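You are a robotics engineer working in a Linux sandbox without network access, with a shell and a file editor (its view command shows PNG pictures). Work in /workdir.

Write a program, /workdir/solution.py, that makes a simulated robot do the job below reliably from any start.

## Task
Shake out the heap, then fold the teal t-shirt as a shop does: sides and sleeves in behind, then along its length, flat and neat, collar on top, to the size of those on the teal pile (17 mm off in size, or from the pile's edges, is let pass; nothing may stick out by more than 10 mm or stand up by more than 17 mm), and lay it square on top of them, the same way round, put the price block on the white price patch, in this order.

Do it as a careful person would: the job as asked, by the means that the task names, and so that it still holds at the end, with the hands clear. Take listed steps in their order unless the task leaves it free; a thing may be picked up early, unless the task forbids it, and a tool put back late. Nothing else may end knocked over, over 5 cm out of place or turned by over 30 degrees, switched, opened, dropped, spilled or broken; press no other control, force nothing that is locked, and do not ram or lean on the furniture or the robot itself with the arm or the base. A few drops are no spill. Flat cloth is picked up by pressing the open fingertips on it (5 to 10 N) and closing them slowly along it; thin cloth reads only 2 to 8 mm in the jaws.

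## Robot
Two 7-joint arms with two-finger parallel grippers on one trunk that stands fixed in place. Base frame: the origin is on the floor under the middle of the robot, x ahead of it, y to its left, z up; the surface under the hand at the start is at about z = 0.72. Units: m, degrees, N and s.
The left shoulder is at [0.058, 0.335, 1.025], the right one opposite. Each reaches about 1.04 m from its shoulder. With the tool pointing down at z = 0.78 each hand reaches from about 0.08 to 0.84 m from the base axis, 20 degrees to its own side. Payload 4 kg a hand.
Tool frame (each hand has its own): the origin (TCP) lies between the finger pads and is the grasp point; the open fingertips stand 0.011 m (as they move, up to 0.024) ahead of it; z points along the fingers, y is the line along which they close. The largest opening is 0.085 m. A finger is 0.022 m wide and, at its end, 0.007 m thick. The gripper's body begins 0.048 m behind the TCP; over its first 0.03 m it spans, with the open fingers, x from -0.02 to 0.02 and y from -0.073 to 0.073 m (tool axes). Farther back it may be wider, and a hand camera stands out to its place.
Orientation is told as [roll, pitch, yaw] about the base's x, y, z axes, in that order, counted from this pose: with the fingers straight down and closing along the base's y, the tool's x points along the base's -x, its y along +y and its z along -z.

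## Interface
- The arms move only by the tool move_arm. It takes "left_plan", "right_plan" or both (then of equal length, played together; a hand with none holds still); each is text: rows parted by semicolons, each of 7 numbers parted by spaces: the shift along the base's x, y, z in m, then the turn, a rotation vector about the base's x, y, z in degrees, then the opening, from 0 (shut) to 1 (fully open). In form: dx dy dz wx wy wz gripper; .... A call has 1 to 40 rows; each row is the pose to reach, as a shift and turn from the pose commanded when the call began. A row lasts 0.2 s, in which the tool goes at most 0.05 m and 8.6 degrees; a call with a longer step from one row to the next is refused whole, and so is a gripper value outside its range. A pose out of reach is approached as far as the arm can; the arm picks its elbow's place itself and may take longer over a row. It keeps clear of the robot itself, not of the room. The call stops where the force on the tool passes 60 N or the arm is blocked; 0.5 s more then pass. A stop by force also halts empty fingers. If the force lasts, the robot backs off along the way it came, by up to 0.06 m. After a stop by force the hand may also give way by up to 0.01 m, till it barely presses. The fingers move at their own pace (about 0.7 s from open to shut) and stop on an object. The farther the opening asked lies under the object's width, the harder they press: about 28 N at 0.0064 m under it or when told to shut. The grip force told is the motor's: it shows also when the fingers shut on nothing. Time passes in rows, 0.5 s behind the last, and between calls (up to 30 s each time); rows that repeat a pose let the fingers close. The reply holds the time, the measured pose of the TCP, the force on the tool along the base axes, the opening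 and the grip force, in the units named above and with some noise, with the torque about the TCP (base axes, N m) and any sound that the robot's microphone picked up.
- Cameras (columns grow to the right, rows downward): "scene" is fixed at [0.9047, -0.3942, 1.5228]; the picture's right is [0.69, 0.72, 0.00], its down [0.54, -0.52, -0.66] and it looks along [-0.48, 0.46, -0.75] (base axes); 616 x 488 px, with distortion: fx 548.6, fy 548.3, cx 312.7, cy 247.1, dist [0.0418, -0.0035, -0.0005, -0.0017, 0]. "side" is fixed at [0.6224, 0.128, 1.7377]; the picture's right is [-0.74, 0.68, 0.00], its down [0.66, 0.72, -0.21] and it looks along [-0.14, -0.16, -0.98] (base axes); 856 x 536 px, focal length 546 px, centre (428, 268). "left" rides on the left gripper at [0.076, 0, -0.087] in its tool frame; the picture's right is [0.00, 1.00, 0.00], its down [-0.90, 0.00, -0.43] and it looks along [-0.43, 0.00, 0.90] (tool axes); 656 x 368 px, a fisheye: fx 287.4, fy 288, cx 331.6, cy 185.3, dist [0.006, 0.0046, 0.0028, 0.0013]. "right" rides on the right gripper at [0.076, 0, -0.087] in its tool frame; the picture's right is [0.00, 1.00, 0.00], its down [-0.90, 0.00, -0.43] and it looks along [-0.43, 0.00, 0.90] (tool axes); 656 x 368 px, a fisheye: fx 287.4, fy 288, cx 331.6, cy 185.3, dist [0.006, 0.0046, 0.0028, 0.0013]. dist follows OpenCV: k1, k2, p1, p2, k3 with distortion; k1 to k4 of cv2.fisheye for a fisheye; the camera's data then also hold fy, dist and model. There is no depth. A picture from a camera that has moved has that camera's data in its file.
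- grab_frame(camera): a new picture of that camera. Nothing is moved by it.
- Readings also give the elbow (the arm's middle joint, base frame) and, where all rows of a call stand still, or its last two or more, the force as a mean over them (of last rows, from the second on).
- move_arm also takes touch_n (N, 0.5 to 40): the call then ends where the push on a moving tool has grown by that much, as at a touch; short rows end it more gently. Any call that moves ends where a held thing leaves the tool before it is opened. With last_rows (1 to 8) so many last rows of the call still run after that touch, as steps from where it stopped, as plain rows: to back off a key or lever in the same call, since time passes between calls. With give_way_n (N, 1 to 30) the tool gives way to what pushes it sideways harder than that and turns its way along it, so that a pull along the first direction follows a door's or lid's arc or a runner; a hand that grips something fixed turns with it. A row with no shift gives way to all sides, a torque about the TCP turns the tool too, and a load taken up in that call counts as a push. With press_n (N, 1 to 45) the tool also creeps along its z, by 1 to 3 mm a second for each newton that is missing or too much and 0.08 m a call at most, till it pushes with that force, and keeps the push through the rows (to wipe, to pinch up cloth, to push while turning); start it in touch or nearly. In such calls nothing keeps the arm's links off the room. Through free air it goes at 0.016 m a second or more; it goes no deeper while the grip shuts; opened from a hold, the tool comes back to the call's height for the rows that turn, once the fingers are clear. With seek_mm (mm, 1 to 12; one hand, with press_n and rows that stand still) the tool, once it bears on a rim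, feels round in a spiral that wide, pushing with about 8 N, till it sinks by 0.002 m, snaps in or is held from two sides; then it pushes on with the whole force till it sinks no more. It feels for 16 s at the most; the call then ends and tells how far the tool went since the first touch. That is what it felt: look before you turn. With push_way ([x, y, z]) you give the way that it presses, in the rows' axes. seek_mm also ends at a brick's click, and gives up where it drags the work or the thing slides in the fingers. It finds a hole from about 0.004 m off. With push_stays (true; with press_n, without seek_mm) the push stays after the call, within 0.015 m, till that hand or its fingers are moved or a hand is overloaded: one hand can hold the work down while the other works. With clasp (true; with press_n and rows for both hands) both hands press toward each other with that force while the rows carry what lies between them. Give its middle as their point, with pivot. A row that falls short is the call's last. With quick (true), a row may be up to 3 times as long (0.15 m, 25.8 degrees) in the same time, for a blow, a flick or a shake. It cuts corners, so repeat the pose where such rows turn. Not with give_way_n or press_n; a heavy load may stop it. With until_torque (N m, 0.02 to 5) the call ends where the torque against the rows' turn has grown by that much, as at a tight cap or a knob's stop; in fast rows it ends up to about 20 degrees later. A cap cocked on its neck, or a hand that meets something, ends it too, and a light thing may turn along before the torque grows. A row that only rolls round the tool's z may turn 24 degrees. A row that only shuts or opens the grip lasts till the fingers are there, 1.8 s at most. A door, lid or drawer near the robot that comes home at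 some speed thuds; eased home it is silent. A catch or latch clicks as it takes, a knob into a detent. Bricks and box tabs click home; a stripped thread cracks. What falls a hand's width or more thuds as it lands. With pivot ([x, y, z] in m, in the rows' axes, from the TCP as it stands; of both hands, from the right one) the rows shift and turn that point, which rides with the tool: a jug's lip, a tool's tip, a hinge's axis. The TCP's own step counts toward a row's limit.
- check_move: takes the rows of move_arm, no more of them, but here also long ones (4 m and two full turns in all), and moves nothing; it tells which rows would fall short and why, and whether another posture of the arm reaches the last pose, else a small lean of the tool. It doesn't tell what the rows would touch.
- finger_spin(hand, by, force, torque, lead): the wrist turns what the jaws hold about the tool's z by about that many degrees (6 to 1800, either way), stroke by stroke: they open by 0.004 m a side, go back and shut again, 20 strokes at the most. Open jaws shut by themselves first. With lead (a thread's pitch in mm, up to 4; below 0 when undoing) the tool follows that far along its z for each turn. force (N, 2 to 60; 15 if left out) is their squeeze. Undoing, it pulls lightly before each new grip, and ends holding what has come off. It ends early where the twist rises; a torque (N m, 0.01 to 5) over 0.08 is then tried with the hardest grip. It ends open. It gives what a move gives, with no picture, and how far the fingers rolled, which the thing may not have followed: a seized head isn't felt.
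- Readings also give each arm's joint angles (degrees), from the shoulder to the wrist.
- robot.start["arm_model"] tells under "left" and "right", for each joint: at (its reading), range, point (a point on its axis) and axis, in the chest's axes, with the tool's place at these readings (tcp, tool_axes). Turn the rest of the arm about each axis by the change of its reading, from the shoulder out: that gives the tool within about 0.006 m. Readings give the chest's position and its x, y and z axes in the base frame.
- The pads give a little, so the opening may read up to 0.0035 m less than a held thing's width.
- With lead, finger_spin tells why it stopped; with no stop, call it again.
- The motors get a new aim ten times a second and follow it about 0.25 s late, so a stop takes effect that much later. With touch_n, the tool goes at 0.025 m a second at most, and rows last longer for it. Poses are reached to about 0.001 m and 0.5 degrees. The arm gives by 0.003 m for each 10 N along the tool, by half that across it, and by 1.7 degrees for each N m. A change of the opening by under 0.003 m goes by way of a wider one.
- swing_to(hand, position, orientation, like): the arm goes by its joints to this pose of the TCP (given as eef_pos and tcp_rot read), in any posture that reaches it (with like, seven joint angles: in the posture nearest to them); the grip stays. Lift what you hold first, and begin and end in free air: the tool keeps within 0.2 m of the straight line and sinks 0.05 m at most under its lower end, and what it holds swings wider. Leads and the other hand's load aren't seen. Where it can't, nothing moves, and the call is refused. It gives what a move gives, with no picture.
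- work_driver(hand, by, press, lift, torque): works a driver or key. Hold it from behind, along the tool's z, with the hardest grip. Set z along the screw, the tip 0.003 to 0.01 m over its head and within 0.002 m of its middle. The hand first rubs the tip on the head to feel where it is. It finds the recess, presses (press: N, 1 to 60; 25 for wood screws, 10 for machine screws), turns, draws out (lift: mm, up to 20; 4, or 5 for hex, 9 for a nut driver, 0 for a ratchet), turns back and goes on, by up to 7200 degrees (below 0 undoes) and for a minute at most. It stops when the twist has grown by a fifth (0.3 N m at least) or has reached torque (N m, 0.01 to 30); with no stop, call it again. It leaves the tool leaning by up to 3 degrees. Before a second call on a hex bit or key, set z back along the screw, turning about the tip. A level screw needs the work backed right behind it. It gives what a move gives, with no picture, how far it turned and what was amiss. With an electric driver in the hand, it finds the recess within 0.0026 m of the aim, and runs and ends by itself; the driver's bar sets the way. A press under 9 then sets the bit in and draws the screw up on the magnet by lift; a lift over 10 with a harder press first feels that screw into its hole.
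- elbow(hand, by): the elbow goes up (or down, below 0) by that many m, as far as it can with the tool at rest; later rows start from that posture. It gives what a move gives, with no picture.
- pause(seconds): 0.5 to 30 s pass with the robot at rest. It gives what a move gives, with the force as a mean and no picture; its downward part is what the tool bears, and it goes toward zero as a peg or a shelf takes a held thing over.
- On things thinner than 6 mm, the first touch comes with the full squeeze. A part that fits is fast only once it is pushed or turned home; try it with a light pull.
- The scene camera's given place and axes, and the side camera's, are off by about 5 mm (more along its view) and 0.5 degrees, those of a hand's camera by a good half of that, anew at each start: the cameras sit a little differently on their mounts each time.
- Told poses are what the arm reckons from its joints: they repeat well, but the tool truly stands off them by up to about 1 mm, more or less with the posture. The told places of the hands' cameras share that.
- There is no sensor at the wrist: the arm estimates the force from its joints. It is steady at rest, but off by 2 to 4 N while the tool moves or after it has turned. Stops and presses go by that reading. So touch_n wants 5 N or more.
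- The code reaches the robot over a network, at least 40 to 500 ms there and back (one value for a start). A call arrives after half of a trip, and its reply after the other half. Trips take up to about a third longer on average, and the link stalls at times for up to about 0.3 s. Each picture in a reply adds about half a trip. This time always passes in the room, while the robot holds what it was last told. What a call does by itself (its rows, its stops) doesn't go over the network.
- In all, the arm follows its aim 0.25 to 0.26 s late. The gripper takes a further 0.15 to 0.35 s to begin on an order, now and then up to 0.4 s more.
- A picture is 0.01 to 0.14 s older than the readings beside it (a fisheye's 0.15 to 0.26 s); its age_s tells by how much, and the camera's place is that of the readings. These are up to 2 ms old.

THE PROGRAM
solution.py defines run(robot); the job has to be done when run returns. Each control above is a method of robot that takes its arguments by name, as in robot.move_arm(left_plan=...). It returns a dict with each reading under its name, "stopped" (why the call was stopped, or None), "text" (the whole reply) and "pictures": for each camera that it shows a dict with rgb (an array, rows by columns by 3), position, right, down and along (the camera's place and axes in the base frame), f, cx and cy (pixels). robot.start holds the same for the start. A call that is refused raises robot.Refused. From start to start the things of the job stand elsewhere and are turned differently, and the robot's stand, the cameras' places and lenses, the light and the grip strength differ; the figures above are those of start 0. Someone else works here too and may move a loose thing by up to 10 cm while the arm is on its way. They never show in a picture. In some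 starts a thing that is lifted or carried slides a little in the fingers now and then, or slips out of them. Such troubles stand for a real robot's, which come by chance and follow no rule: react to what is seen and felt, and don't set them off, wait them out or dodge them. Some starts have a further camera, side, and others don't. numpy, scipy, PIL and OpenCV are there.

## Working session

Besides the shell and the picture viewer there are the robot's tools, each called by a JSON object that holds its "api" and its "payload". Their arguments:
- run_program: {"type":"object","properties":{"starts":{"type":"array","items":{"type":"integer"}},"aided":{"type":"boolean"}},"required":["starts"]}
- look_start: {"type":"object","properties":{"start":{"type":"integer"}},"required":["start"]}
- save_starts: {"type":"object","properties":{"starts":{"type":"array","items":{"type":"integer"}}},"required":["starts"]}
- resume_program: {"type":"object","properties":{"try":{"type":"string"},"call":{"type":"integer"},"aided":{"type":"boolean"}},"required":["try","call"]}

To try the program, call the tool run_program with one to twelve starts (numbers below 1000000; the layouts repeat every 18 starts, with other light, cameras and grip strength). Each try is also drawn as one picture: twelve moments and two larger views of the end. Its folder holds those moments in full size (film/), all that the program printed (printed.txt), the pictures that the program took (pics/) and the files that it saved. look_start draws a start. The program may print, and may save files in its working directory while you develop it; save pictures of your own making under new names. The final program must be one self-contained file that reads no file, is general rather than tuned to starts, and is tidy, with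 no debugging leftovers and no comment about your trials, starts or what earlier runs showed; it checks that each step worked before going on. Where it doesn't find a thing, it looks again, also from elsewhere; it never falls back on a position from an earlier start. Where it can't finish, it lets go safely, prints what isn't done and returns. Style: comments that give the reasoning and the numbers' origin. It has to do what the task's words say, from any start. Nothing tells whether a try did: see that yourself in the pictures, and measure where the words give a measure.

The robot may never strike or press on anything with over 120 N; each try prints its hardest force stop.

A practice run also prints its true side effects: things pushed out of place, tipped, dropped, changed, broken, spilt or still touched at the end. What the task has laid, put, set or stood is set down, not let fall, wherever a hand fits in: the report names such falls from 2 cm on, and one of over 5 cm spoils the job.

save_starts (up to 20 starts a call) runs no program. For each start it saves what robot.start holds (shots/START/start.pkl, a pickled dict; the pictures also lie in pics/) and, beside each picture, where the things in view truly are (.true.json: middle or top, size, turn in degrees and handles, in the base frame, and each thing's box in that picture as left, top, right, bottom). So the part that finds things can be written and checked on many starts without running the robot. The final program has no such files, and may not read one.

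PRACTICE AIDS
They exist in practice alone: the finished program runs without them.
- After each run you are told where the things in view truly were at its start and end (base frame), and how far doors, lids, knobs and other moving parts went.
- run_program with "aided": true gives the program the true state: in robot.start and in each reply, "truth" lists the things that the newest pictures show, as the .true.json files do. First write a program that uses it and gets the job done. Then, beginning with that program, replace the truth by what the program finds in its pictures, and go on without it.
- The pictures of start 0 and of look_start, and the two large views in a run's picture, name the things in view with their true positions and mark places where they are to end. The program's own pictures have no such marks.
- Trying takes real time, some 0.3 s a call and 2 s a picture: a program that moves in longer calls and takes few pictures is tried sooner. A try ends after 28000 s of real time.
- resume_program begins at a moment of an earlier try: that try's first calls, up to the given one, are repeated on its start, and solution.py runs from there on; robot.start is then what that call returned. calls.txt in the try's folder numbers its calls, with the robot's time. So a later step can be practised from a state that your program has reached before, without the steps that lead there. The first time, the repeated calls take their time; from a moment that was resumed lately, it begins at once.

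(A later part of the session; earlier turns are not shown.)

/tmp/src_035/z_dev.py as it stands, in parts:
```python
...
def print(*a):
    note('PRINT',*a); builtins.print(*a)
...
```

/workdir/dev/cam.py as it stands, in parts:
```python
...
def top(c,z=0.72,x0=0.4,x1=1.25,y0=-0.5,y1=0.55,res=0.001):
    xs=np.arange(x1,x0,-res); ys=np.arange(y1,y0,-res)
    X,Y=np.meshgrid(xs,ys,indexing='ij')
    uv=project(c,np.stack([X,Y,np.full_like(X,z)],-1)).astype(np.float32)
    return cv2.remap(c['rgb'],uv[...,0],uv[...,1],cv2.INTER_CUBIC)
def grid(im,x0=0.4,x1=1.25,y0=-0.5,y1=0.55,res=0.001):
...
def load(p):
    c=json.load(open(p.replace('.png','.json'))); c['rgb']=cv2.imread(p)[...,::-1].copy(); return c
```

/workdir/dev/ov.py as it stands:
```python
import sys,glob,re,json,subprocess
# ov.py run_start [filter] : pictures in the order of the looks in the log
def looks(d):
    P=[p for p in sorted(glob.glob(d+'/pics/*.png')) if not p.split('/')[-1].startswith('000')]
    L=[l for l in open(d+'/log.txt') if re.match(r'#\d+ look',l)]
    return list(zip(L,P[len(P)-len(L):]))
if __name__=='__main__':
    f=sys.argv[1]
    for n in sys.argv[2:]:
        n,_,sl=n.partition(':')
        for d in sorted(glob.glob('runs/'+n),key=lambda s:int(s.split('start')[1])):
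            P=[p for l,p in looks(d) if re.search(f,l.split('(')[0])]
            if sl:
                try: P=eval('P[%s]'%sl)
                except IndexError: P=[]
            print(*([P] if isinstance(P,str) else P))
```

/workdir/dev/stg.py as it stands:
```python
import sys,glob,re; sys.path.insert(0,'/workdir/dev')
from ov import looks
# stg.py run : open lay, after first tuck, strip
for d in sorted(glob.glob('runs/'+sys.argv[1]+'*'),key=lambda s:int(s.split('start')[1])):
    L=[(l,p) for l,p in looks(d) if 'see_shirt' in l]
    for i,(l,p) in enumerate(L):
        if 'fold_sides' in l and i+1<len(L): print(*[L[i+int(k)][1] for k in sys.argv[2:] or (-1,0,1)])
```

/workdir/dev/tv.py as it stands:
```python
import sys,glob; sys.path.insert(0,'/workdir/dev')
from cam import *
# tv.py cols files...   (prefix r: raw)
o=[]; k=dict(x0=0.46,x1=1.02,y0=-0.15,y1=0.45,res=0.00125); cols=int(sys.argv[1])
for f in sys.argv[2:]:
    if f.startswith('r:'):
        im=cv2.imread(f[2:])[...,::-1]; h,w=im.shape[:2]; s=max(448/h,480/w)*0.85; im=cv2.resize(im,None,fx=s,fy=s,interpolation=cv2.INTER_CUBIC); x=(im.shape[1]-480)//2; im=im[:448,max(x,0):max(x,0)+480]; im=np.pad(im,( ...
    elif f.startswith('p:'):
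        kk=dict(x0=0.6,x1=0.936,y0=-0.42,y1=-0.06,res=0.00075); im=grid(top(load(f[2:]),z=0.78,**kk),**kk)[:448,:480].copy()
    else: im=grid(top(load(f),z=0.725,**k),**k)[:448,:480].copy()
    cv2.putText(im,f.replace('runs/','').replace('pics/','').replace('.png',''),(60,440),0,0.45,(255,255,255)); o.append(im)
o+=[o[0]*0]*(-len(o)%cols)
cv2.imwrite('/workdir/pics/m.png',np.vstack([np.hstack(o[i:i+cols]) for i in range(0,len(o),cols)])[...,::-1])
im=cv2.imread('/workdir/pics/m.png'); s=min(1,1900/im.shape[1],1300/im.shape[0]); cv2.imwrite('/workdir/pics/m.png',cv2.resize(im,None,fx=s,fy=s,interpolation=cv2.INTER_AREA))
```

View /workdir/pics/m.png

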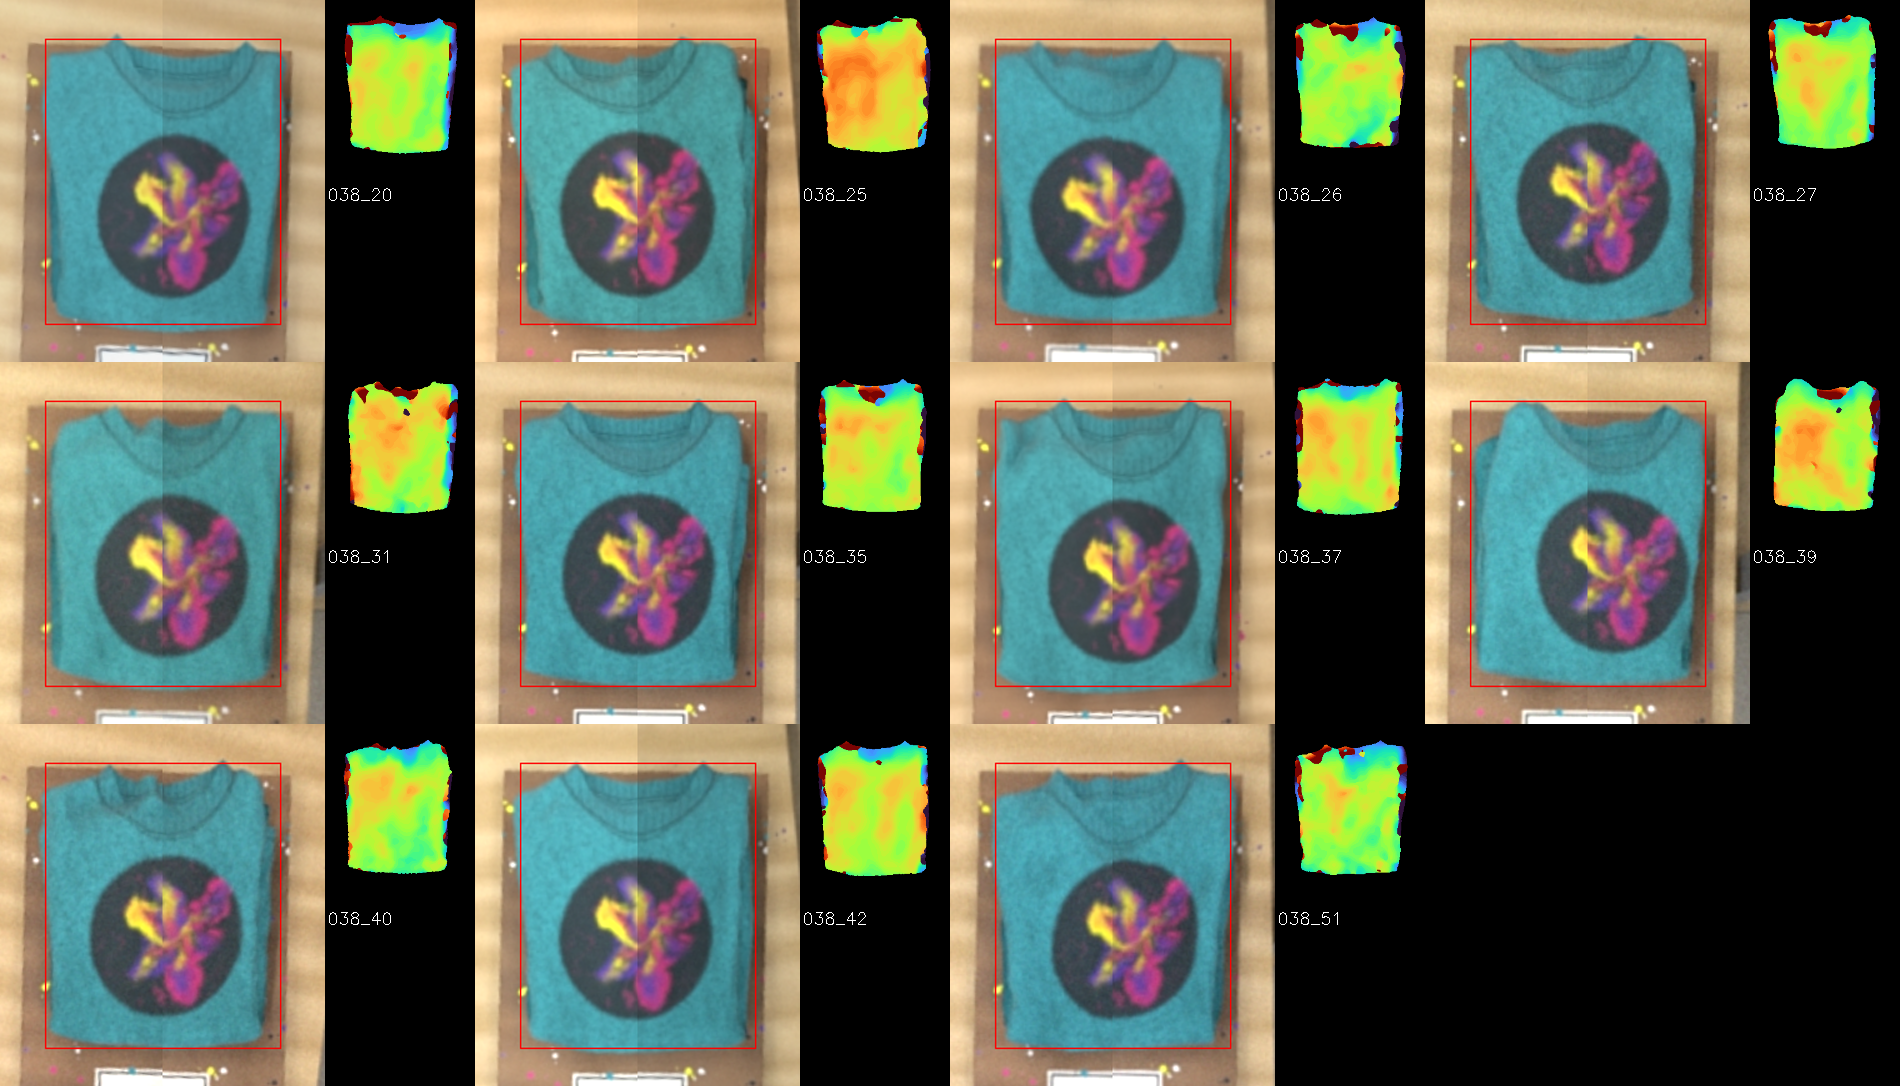

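```bash
cd /workdir; cat dev/lays.py | head -30; cat > dev/sel.py <<'E'
import sys,glob,re; sys.path.insert(0,'/workdir/dev')
from ov import looks
def lays(d):
    """(picture, area, share, origin, angle, fit, front, corner, span before, span after)"""
    log=open(d+'/log.txt').read().split('\n'); P=dict((l.split()[0],p) for l,p in looks(d)); out=[]; span=0; cur=None
    for l in log:
        if ' look ' in l and 'shake_out/see_shirt' in l: pic=P[l.split()[0]]
        if l.startswith('cloth'): cur=dict(pic=pic,area=int(l.split()[1]),share=float(l.split()[2]),before=span,after=None,fit=None,angle=None,corner=None,front=None); out.append(cur); span=0
        if l.startswith('fit'): w=l.split(']')[1].split(); cur.update(angle=int(w[0]),fit=float(w[1]),front=w[2]=='True')
        if l.startswith('corner'): cur['corner']=[float(x) for x in l.split('[')[1].split(']')[0].split()]
        if l.startswith('span'): span=cur['after']=round(float(l.split()[1]),3)
    return out
def all_lays(*runs):
    return [(d,lays(d)) for r in runs for d in sorted(glob.glob('/workdir/runs/%s_*'%r))]
E
python3 - <<'E'
import sys,os; sys.path.insert(0,'dev')
from sel import *
F=[]
for d,L in all_lays('037','038'):
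    for a,b in zip(L,L[1:]):
        if a['fit'] and a['fit']>0.74 and not a['front'] and a['angle']<-50: print(d[-12:],a['corner'],a['after'],b['area'],b['share'],b['angle'],b['fit'],b['front'],b['corner']); F+=[a['pic'],b['pic']]
os.system('python3 dev/tv.py 6 '+' '.join(f.replace('/workdir/','') for f in F))
E
```

```text
import sys,glob,re,pickle,os; sys.path.insert(0,'/workdir/dev')
from cam import load
from ov import looks
exec(''.join(open(f).read() for f in sorted(glob.glob('/workdir/src/[a-f]_*.py'))))
D=pickle.load(open('/tmp/lays.pkl','rb')) if os.path.exists('/tmp/lays.pkl') else {}
def cloth_of(p):
    pic=load(p); col=sample(pic,level(MAP,0.725)); return pic,col,Cloth(col,teal_parts(col,MAP[...,1]<-0.125)[0])
if __name__=='__main__':
  for a in sys.argv[1:]:
    for d in sorted(glob.glob('runs/'+a+'*')):
        T=open(d+'/log.txt').read()
        for l,p in looks(d):
            if p in D or 'see_shirt' not in l or "'neck'" not in l: continue
            prev=T[:T.index(l)].split('\n')[-4]
            if 'lay_diag' not in prev: continue
            pic,col,c=cloth_of(p); fr,fit=fit_shirt(c.mask); t=eval(l[l.index('('):])
            D[p]=dict(o=fr.origin,a=fr.angle,fit=fit,area=c.area,share=c.print_share,own=fr.local(np.array(t[0])[:,:2]),neck=fr.local(t[2][:2]))
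  pickle.dump(D,open('/tmp/lays.pkl','wb'))
  for p,v in D.items(): print(p[5:-9],round(v['a']),round(v['fit'],2),round(v['area'],3),round(v['share'],2),'neck',(v['neck']*1000).round(),'OK ' if np.linalg.norm(v['neck']-(0.4,0))<0.03 else 'bad','up' if v['own'][3,1]>v['own'][2,1] else 'down')
/037_start18 [0.52, -0.027] 0.44 120641 0.0 1 0.42 False [0.999, 0.165]
/037_start19 [0.543, -0.021] 0.472 82876 0.85 22 0.77 True None
/037_start21 [0.52, -0.037] 0.493 98943 0.83 19 0.85 True None
/038_start36 [0.541, -0.04] 0.461 111646 0.0 -114 0.42 False [0.852, -0.098]
/038_start36 [0.544, -0.04] 0.46 108402 0.0 55 0.45 False [0.981, 0.158]
/038_start36 [0.544, -0.042] 0.464 117305 0.0 -17 0.48 False [0.874, -0.091]
/038_start39 [0.533, -0.04] 0.456 80563 0.0 13 0.59 False [0.821, -0.075]
/038_start40 [0.535, -0.027] 0.47 89350 0.95 8 0.42 False [0.907, 0.135]
/038_start40 [0.538, -0.013] 0.44 104966 0.19 -124 0.44 False [0.984, 0.17]
/038_start42 [0.542, -0.043] 0.471 118896 0.0 -23 0.48 False [0.999, 0.161]
```

View /workdir/pics/m.png

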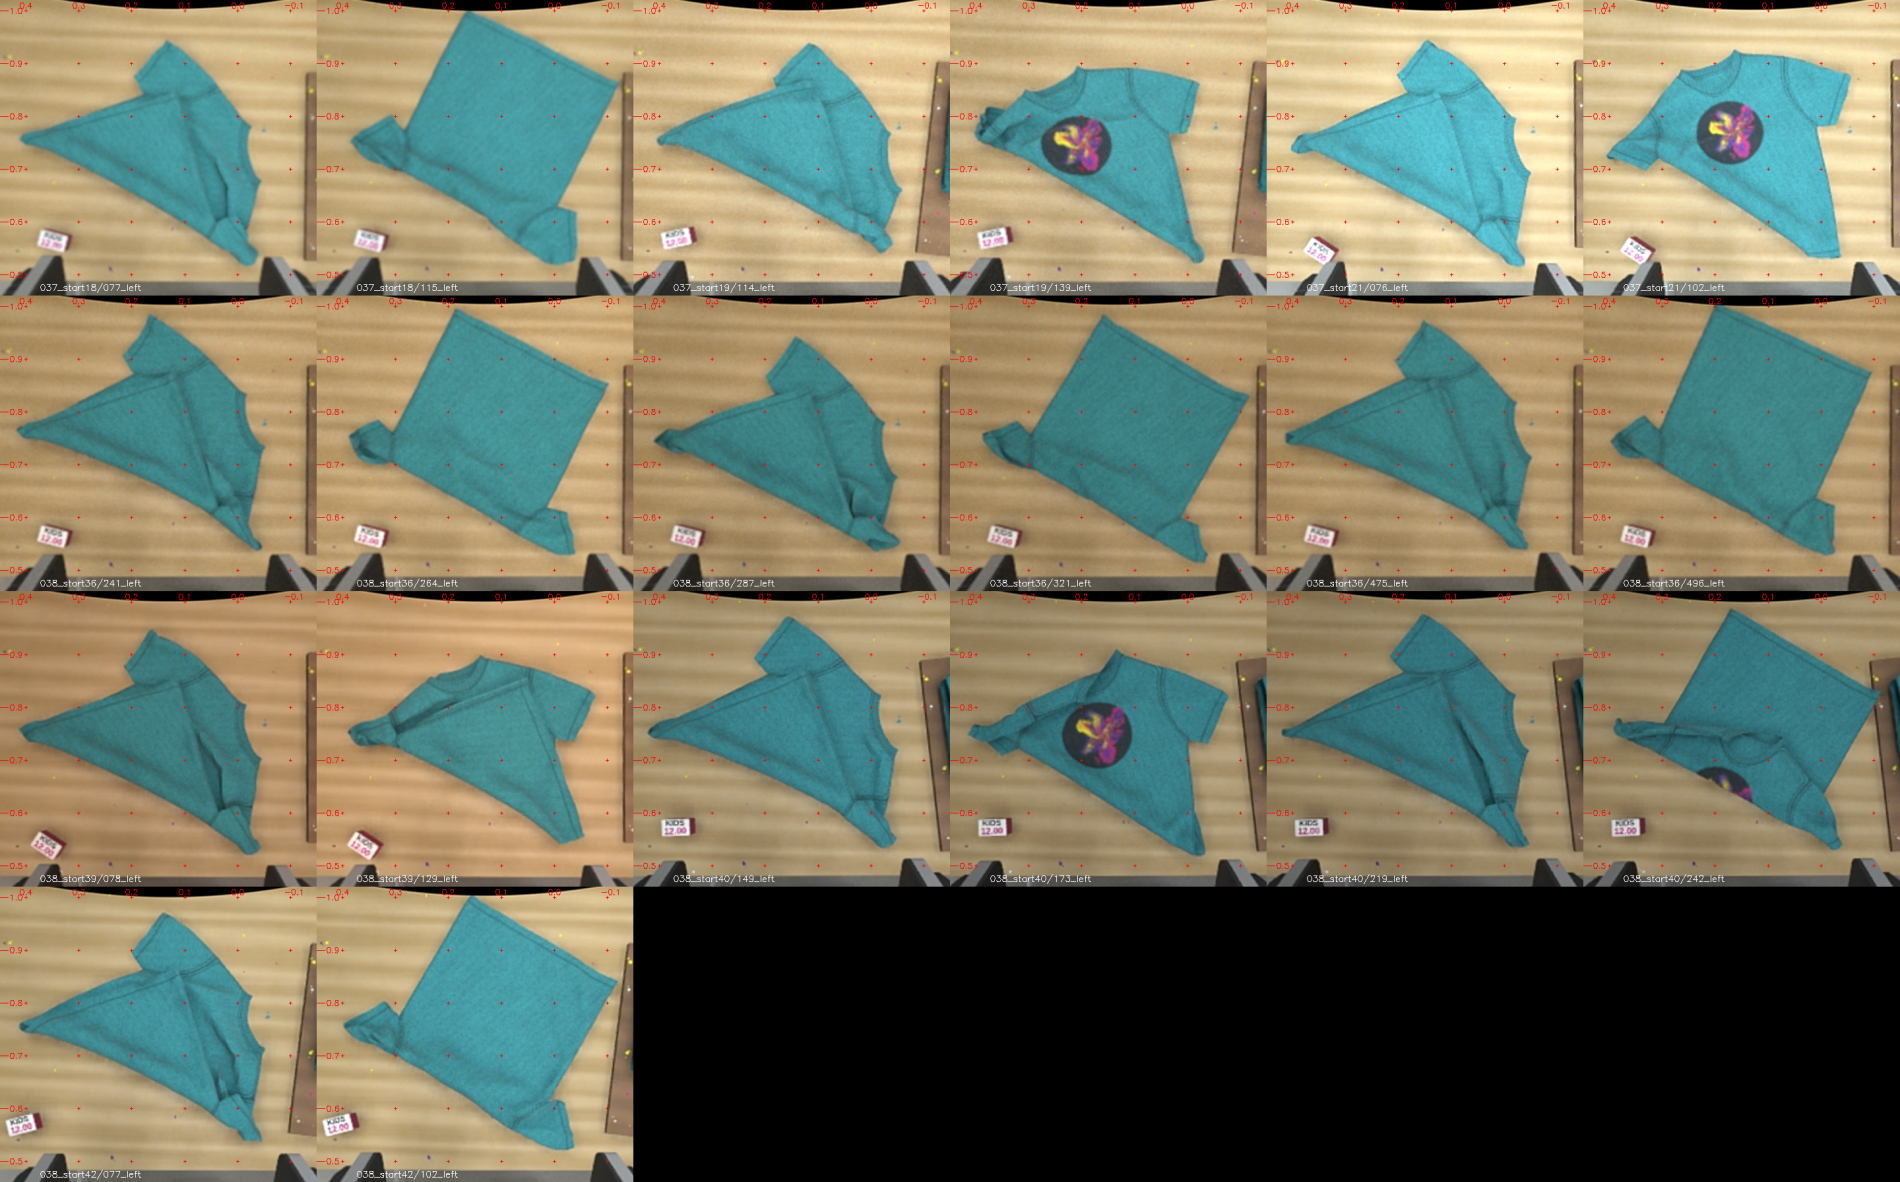

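```bash
cd /workdir; cat > dev/zoom.py <<'E'
import sys; sys.path.insert(0,'/workdir/dev')
from cam import *
o=[]; k=dict(x0=0.70,x1=1.0,y0=-0.1,y1=0.32,res=0.0009); cols=int(sys.argv[1])
for f in sys.argv[2:]:
    im=top(load(f),z=0.725,**k).astype(np.float32); g=cv2.GaussianBlur(im,(0,0),8); im=np.clip((im+1.2*(im-g))*150/np.median(im[...,1]),0,255).astype(np.uint8); im=grid(im,**k).copy()
    cv2.putText(im,f.replace('runs/','').replace('pics/','').replace('.png',''),(60,320),0,0.45,(255,255,255)); o.append(im)
o+=[o[0]*0]*(-len(o)%cols)
cv2.imwrite('/workdir/pics/m.png',np.hstack([np.vstack(o[i:i+cols]) for i in range(0,len(o),cols)])[...,::-1])
E
python3 dev/zoom.py 3 $(python3 dev/stg.py 038_start40 | head -1) $(python3 dev/stg.py 038_start37) $(python3 dev/stg.py 038_start36|head -1) $(python3 dev/stg.py 038_start26)
```

```text
(no output)
```

View /workdir/pics/m.png

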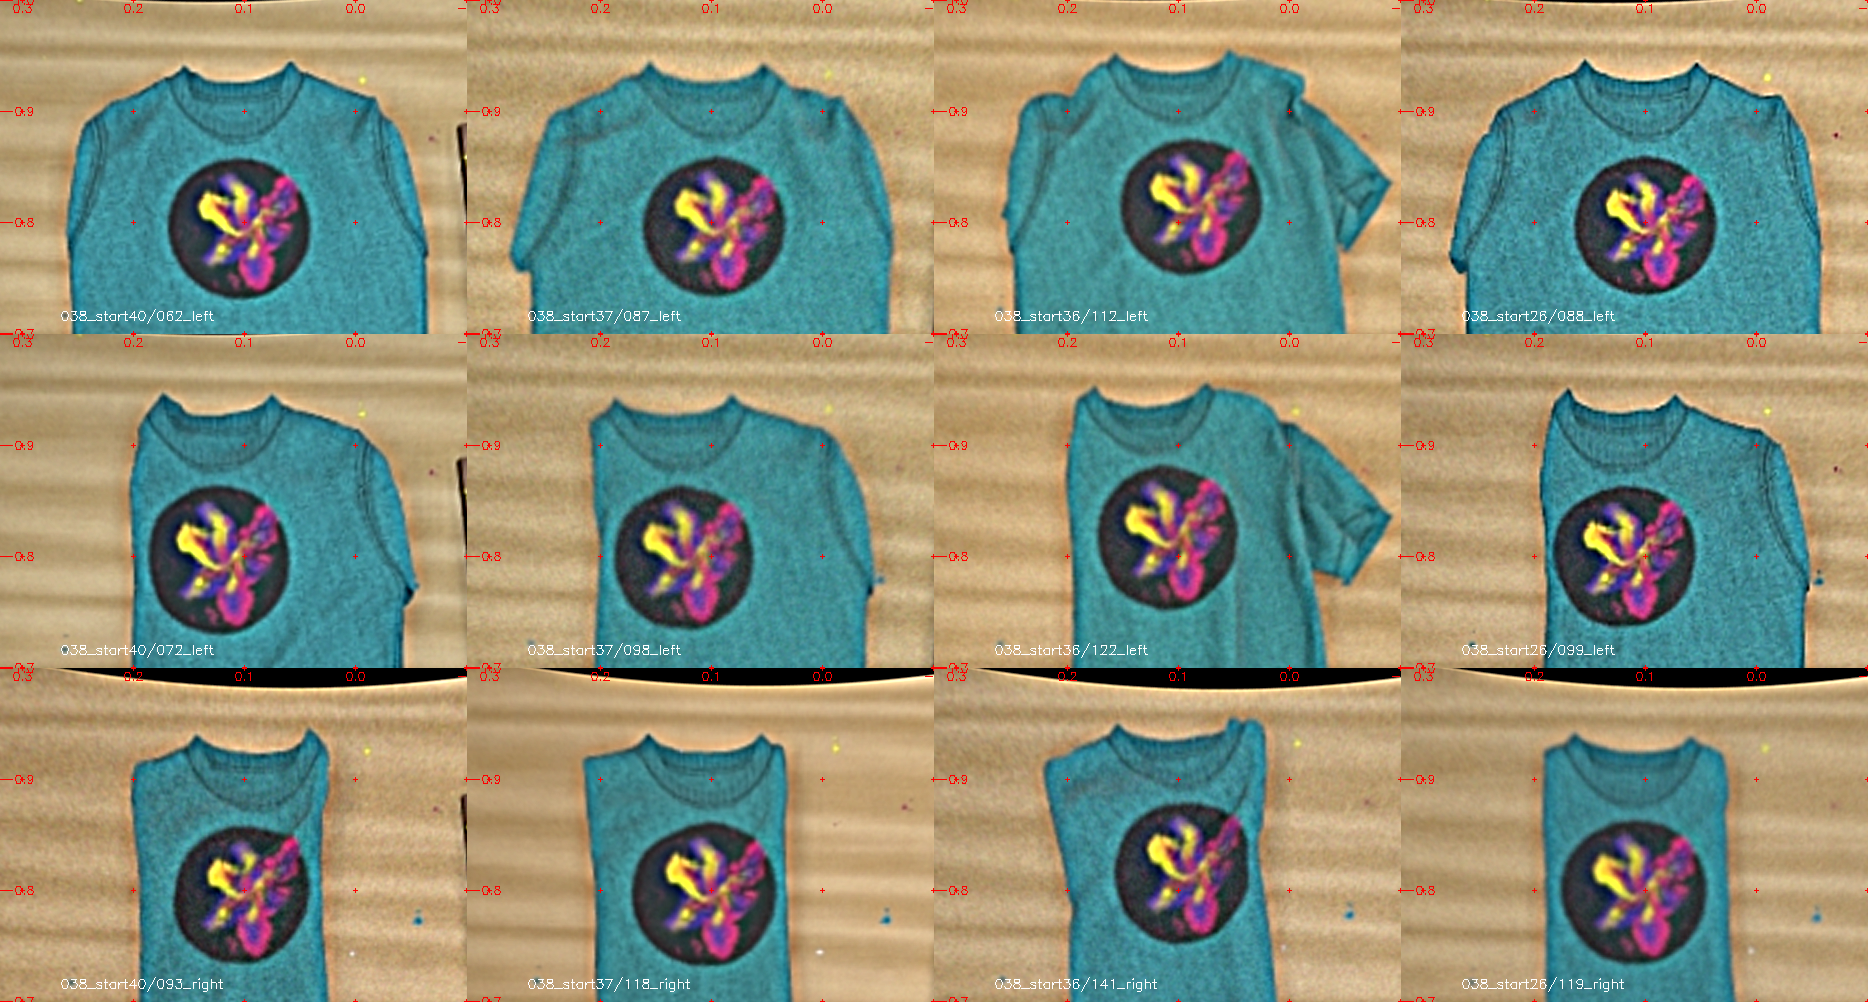

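```bash
cd /workdir; for n in 25 26 27 35; do echo == $n; grep -a "move_block\|^label\|PRINT" runs/038_start$n/log.txt | sed -E 's/STOP stopped in (row [0-9]+) \((left|right) hand\)[^|]*/STOP \1 \2 /; s/persist.place_block.//; s/real [0-9]+//; s/@.*//' | cut -c1-190; done; grep -a -B3 -A3 "left the tool" runs/038_start27/log.txt | cut -c1-300 | head -8
```

```text
== 25
label block_in [0.572 0.356] -61
label block_in [0.574 0.356] -61
#120 move_ move_block  t 295.6  | l [0.574, 0.357, 0.776] w85.2 g0 F[1, -3, 3] | r [0.605, -0.209, 1.095] w85.2 g0 F[1, -2, -1] 
#121 move_ move_block  t 297.2  | l [0.573, 0.356, 0.75] w85.2 g0 F[1, 1, 0] | r [0.605, -0.21, 1.095] w85.2 g0 F[0, -2, -1] 
#122 move_ move_block  t 298.4  | l [0.574, 0.355, 0.75] w30.0 g20 F[1, 1, 3] | r [0.605, -0.21, 1.095] w85.2 g0 F[0, -1, 0] 
#123 move_ move_block  t 301.5  | l [0.58, 0.03, 0.758] w30.0 g20 F[0, 2, -1] | r [0.605, -0.21, 1.095] w85.2 g0 F[0, -2, 0] 
#124 move_ move_block  t 302.9 STOP row 4 left | l [0.58, 0.03, 0.754] w30.0 g20 F[2, -1, 3] | r [0.605, -0.209, 1.095] w85.2 g0 F[1, -2, 0] 
#125 move_ move_block  t 305.9  | l [0.579, 0.03, 0.872] w85.2 g0 F[2, 0, 0] | r [0.605, -0.209, 1.095] w85.2 g0 F[0, -2, 0] 
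label block_in [0.58  0.031] -90
label patch_in [ 0.571 -0.223] 85
#132 move_ move_block  t 317.3  | l [0.565, 0.336, 1.055] w85.2 g0 F[2, -1, 3] | r [0.58, 0.031, 0.774] w85.2 g0 F[2, -1, 0] 
#133 move_ move_block  t 319.0  | l [0.565, 0.336, 1.055] w85.2 g0 F[2, -2, 2] | r [0.579, 0.03, 0.75] w85.2 g0 F[-2, 1, -1] 
#134 move_ move_block  t 320.4  | l [0.565, 0.336, 1.055] w85.2 g0 F[2, -2, 2] | r [0.579, 0.032, 0.75] w0.0 g14 F[-3, 0, -1] 
PRINT Setback: the price block is not in the right hand
#135 move_ move_block  t 322.8  | l [0.565, 0.336, 1.054] w85.2 g0 F[2, -2, 2] | r [0.579, 0.031, 0.87] w85.2 g0 F[-2, 0, -1] 
label block_in [ 0.511 -0.002] -90
label block_in [ 0.513 -0.008] -90
label patch_in [ 0.571 -0.223] 85
#145 move_ move_block  t 334.2  | l [0.565, 0.335, 1.055] w85.2 g0 F[1, 0, 1] | r [0.514, -0.007, 0.775] w85.2 g0 F[-2, 1, 0] 
#146 move_ move_block  t 335.8  | l [0.565, 0.335, 1.055] w85.2 g0 F[1, 1, 0] | r [0.514, -0.008, 0.75] w85.2 g0 F[2, 1, 0] 
#147 move_ move_block  t 337.9  | l [0.565, 0.335, 1.054] w85.2 g0 F[2, 0, 1] | r [0.513, -0.007, 0.751] w50.0 g19 F[1, 0, 0] 
#148 move_ move_block  t 341.2  | l [0.565, 0.335, 1.055] w85.2 g0 F[1, -1, 1] | r [0.571, -0.223, 0.771] w50.0 g19 F[2, 0, 2] 
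#149 move_ move_block  t 343.4 STOP row 7 right | l [0.565, 0.335, 1.055] w85.2 g0 F[1, 0, 1] | r [0.571, -0.222, 0.76] w50.0 g20 F[-1, 0, 0] 
#150 move_ move_block  t 345.2  | l [0.566, 0.335, 1.054] w85.2 g0 F[2, 1, 2] | r [0.571, -0.223, 0.879] w85.2 g0 F[-1, 0, -1] 
label block_in [ 0.572 -0.223] 85
label patch_in [ 0.571 -0.223] 85
== 26
label block_in [0.539 0.354] 85
label block_in [0.538 0.355] 84
#127 move_ move_block  t 339.1  | l [0.538, 0.354, 0.775] w85.1 g0 F[0, -3, -3] | r [0.604, -0.209, 1.094] w84.9 g0 F[1, 1, 1] 
#128 move_ move_block  t 340.9  | l [0.538, 0.354, 0.749] w85.1 g0 F[-1, 1, 3] | r [0.604, -0.209, 1.094] w84.9 g0 F[2, 1, 1] 
#129 move_ move_block  t 342.7  | l [0.538, 0.355, 0.75] w0.0 g28 F[-1, 1, 2] | r [0.604, -0.209, 1.094] w84.9 g0 F[2, 1, 1] 
PRINT Setback: the price block is not in the left hand
#130 move_ move_block  t 345.1  | l [0.538, 0.355, 0.871] w85.1 g0 F[-1, 2, 0] | r [0.604, -0.209, 1.094] w84.9 g0 F[1, 0, 1] 
label block_in [0.575 0.3  ] -90
label block_in [0.58  0.302] -90
#137 move_ move_block  t 358.7  | l [0.581, 0.302, 0.775] w85.1 g0 F[-2, 0, 0] | r [0.606, -0.209, 1.094] w84.9 g0 F[1, 0, 0] 
#138 move_ move_block  t 360.5  | l [0.579, 0.303, 0.75] w85.1 g0 F[2, 2, -1] | r [0.606, -0.209, 1.094] w84.9 g0 F[1, 0, 0] 
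#139 move_ move_block  t 362.2  | l [0.58, 0.303, 0.75] w29.9 g34 F[2, 2, -1] | r [0.606, -0.209, 1.094] w84.9 g0 F[1, 0, 0] 
#140 move_ move_block  t 365.2  | l [0.58, 0.03, 0.759] w29.9 g35 F[2, 1, -1] | r [0.606, -0.209, 1.094] w84.9 g0 F[1, 0, 0] 
#141 move_ move_block  t 367.6 STOP row 6 left | l [0.58, 0.03, 0.75] w29.9 g35 F[0, 0, 1] | r [0.606, -0.209, 1.094] w84.9 g0 F[1, 0, 0] 
#142 move_ move_block  t 370.2  | l [0.58, 0.03, 0.87] w85.1 g0 F[-3, 0, 1] | r [0.606, -0.209, 1.094] w84.9 g0 F[0, 0, 1] 
label block_in [0.581 0.031] -90
label patch_in [ 0.598 -0.227] 87
#149 move_ move_block  t 382.2  | l [0.565, 0.335, 1.055] w85.1 g0 F[-2, -4, 0] | r [0.582, 0.031, 0.775] w84.9 g0 F[0, 1, 2] 
#150 move_ move_block  t 384.1  | l [0.565, 0.335, 1.055] w85.1 g0 F[-2, -1, -1] | r [0.58, 0.031, 0.749] w84.9 g0 F[0, 1, 1] 
#151 move_ move_block  t 385.6  | l [0.565, 0.335, 1.055] w85.1 g0 F[-1, -2, -2] | r [0.582, 0.031, 0.751] w49.9 g33 F[1, 0, 0] 
#152 move_ move_block  t 389.2  | l [0.565, 0.335, 1.055] w85.1 g0 F[-1, -1, 1] | r [0.598, -0.227, 0.77] w49.9 g35 F[1, -1, -1] 
#153 move_ move_block  t 391.7 STOP row 7 right | l [0.565, 0.335, 1.055] w85.1 g0 F[-2, -1, 0] | r [0.598, -0.226, 0.76] w49.9 g35 F[0, 0, 1] 
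#154 move_ move_block  t 394.1  | l [0.565, 0.335, 1.055] w85.1 g0 F[-2, -2, -1] | r [0.598, -0.226, 0.88] w85.1 g0 F[0, 2, 0] 
label block_in [ 0.597 -0.225] 88
label patch_in [ 0.598 -0.227] 86
== 27
PRINT Setback: a move was stopped in row 20 (left hand): the held thing left the tool; the commanded pose is now the measured one
label block_in [0.531 0.373] 87
label block_in [0.531 0.374] 86
#184 move_ move_block  t 429.5  | l [0.532, 0.373, 0.774] w85.1 g0 F[-2, -2, 1] | r [0.605, -0.209, 1.095] w85.1 g0 F[0, 0, 0] 
#185 move_ move_block  t 431.0  | l [0.531, 0.374, 0.751] w85.1 g0 F[-1, 2, -1] | r [0.606, -0.209, 1.094] w85.1 g0 F[-1, 0, 0] 
#186 move_ move_block  t 432.3  | l [0.532, 0.373, 0.75] w0.0 g16 F[-1, 1, -1] | r [0.605, -0.209, 1.094] w85.1 g0 F[0, 1, 0] 
PRINT Setback: the price block is not in the left hand
#187 move_ move_block  t 434.7  | l [0.532, 0.374, 0.87] w85.1 g0 F[0, 0, -2] | r [0.606, -0.209, 1.095] w85.1 g0 F[-1, 1, -1] 
label block_in [0.518 0.421] 86
label block_in [0.514 0.426] 87
#194 move_ move_block  t 447.3  | l [0.514, 0.425, 0.775] w85.1 g0 F[2, 0, -4] | r [0.605, -0.208, 1.093] w85.1 g0 F[0, -1, 0] 
#195 move_ move_block  t 448.9  | l [0.514, 0.426, 0.75] w85.1 g0 F[0, 1, 3] | r [0.605, -0.208, 1.093] w85.1 g0 F[1, -1, 1] 
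#196 move_ move_block  t 450.2  | l [0.514, 0.426, 0.75] w30.0 g22 F[-2, 0, 5] | r [0.605, -0.208, 1.093] w85.1 g0 F[1, 0, 1] 
#197 move_ move_block  t 453.9  | l [0.58, 0.03, 0.759] w30.0 g22 F[-2, 1, 3] | r [0.605, -0.208, 1.094] w85.1 g0 F[2, 0, 0] 
#198 move_ move_block  t 455.7  | l [0.579, 0.03, 0.75] w30.0 g21 F[-2, 0, 5] | r [0.604, -0.208, 1.094] w85.1 g0 F[0, -1, 0] 
#199 move_ move_block  t 459.1  | l [0.58, 0.03, 0.865] w85.1 g0 F[-1, -1, -3] | r [0.605, -0.208, 1.094] w85.1 g0 F[-1, -1, 0] 
label block_in [0.581 0.029] -90
label patch_in [ 0.571 -0.228] 88
#206 move_ move_block  t 470.5  | l [0.565, 0.336, 1.054] w85.1 g0 F[0, -3, -2] | r [0.581, 0.029, 0.776] w85.1 g0 F[-2, 0, 1] 
#207 move_ move_block  t 472.8  | l [0.565, 0.336, 1.054] w85.1 g0 F[-1, -3, -2] | r [0.581, 0.029, 0.75] w85.1 g0 F[0, 0, 0] 
#208 move_ move_block  t 474.1  | l [0.565, 0.336, 1.054] w85.1 g0 F[0, -3, -2] | r [0.581, 0.029, 0.75] w50.0 g22 F[0, 0, -1] 
#209 move_ move_block  t 477.5  | l [0.565, 0.336, 1.054] w85.1 g0 F[1, -2, -1] | r [0.571, -0.229, 0.771] w50.0 g22 F[0, 0, -2] 
#210 move_ move_block  t 479.3 STOP row 6 right | l [0.565, 0.336, 1.054] w85.1 g0 F[0, -2, -1] | r [0.571, -0.229, 0.761] w50.0 g22 F[2, 2, 2] 
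#211 move_ move_block  t 481.1  | l [0.565, 0.336, 1.054] w85.1 g0 F[0, -2, -1] | r [0.572, -0.228, 0.881] w84.7 g0 F[1, 1, 1] 
label block_in [ 0.572 -0.231] 88
label patch_in [ 0.571 -0.228] 88
== 35
label block_in [0.564 0.351] -90
label block_in [0.561 0.35 ] -90
#143 move_ move_block  t 371.6  | l [0.562, 0.35, 0.775] w85.1 g0 F[-3, 1, 0] | r [0.605, -0.209, 1.095] w84.7 g0 F[0, 3, -2] 
#144 move_ move_block  t 373.4  | l [0.561, 0.35, 0.749] w85.1 g0 F[1, 0, 0] | r [0.605, -0.208, 1.095] w84.7 g0 F[1, 3, -4] 
#145 move_ move_block  t 374.9  | l [0.562, 0.351, 0.75] w0.0 g31 F[0, 1, 0] | r [0.605, -0.208, 1.095] w84.7 g0 F[-1, 1, -3] 
PRINT Setback: the price block is not in the left hand
#146 move_ move_block  t 378.3  | l [0.561, 0.351, 0.869] w84.7 g0 F[0, 1, 1] | r [0.605, -0.208, 1.095] w84.7 g0 F[1, 1, -2] 
label block_in [0.525 0.277] -90
label block_in [0.527 0.275] -90
#153 move_ move_block  t 392.3  | l [0.526, 0.276, 0.776] w84.7 g0 F[1, 0, 1] | r [0.605, -0.208, 1.094] w84.7 g0 F[-1, 2, -1] 
#154 move_ move_block  t 394.1  | l [0.528, 0.276, 0.75] w84.7 g0 F[0, 1, 1] | r [0.605, -0.208, 1.094] w84.7 g0 F[0, 0, 0] 
#155 move_ move_block  t 395.6  | l [0.526, 0.275, 0.751] w30.0 g38 F[-1, -1, 0] | r [0.605, -0.208, 1.094] w84.7 g0 F[0, 0, -1] 
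#156 move_ move_block  t 398.5  | l [0.58, 0.03, 0.758] w30.0 g38 F[0, 0, -1] | r [0.605, -0.208, 1.094] w84.7 g0 F[1, 2, -2] 
#157 move_ move_block  t 400.8 STOP row 5 left | l [0.581, 0.03, 0.751] w30.0 g38 F[0, 0, 2] | r [0.605, -0.208, 1.094] w84.7 g0 F[1, 3, -3] 
#158 move_ move_block  t 403.9  | l [0.58, 0.03, 0.869] w85.1 g0 F[0, 0, 0] | r [0.605, -0.208, 1.094] w84.7 g0 F[0, 1, -2] 
label block_in [0.58  0.031] -90
label patch_in [ 0.57  -0.237] -90
#165 move_ move_block  t 417.3  | l [0.565, 0.335, 1.055] w85.1 g0 F[-2, 1, 0] | r [0.58, 0.033, 0.775] w84.7 g0 F[0, 1, -2] 
#166 move_ move_block  t 419.9  | l [0.565, 0.335, 1.055] w85.1 g0 F[-2, 1, -1] | r [0.578, 0.03, 0.749] w84.7 g0 F[0, -1, 0] 
#167 move_ move_block  t 421.4  | l [0.565, 0.335, 1.055] w85.1 g0 F[-2, 1, -1] | r [0.581, 0.031, 0.75] w50.0 g38 F[0, -1, 0] 
#168 move_ move_block  t 425.2  | l [0.565, 0.335, 1.055] w85.1 g0 F[-2, 1, 0] | r [0.57, -0.237, 0.771] w50.0 g38 F[-2, -1, 1] 
#169 move_ move_block  t 427.4 STOP row 7 right | l [0.565, 0.335, 1.055] w85.1 g0 F[-3, 2, 0] | r [0.57, -0.237, 0.759] w50.0 g37 F[1, 1, 0] 
#170 move_ move_block  t 430.3  | l [0.565, 0.335, 1.055] w85.1 g0 F[-2, 0, 1] | r [0.57, -0.237, 0.878] w85.1 g0 F[1, -1, -2] 
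label block_in [ 0.57  -0.235] -90
label patch_in [ 0.57  -0.237] 89
#59 look left persist/stack_shirt/shake_out/see_shirt/overview
cloth 99750 0.48
fit [0.51  0.086] 17 1.0 True
#60 move_ persist/stack_shirt/shake_out/spread_by_shoulders/pinch real 912 t 138.3 STOP stopped in row 20 (left hand): the held thing left the tool; the commanded pose is now the measured one | l [0.813, 0.312, 0.758] w0.0 g16 F[-2, -1, 0] | r [0.88, 0.066, 0.756] w2.9 g21 F[1, -1, 0] @ ([0.424, 0.2
t: 138.3
left_eef_pos: [0.8128, 0.3118, 0.7581]
left_tcp_rot: [-0.1, 29.7, -171.2]
--
```

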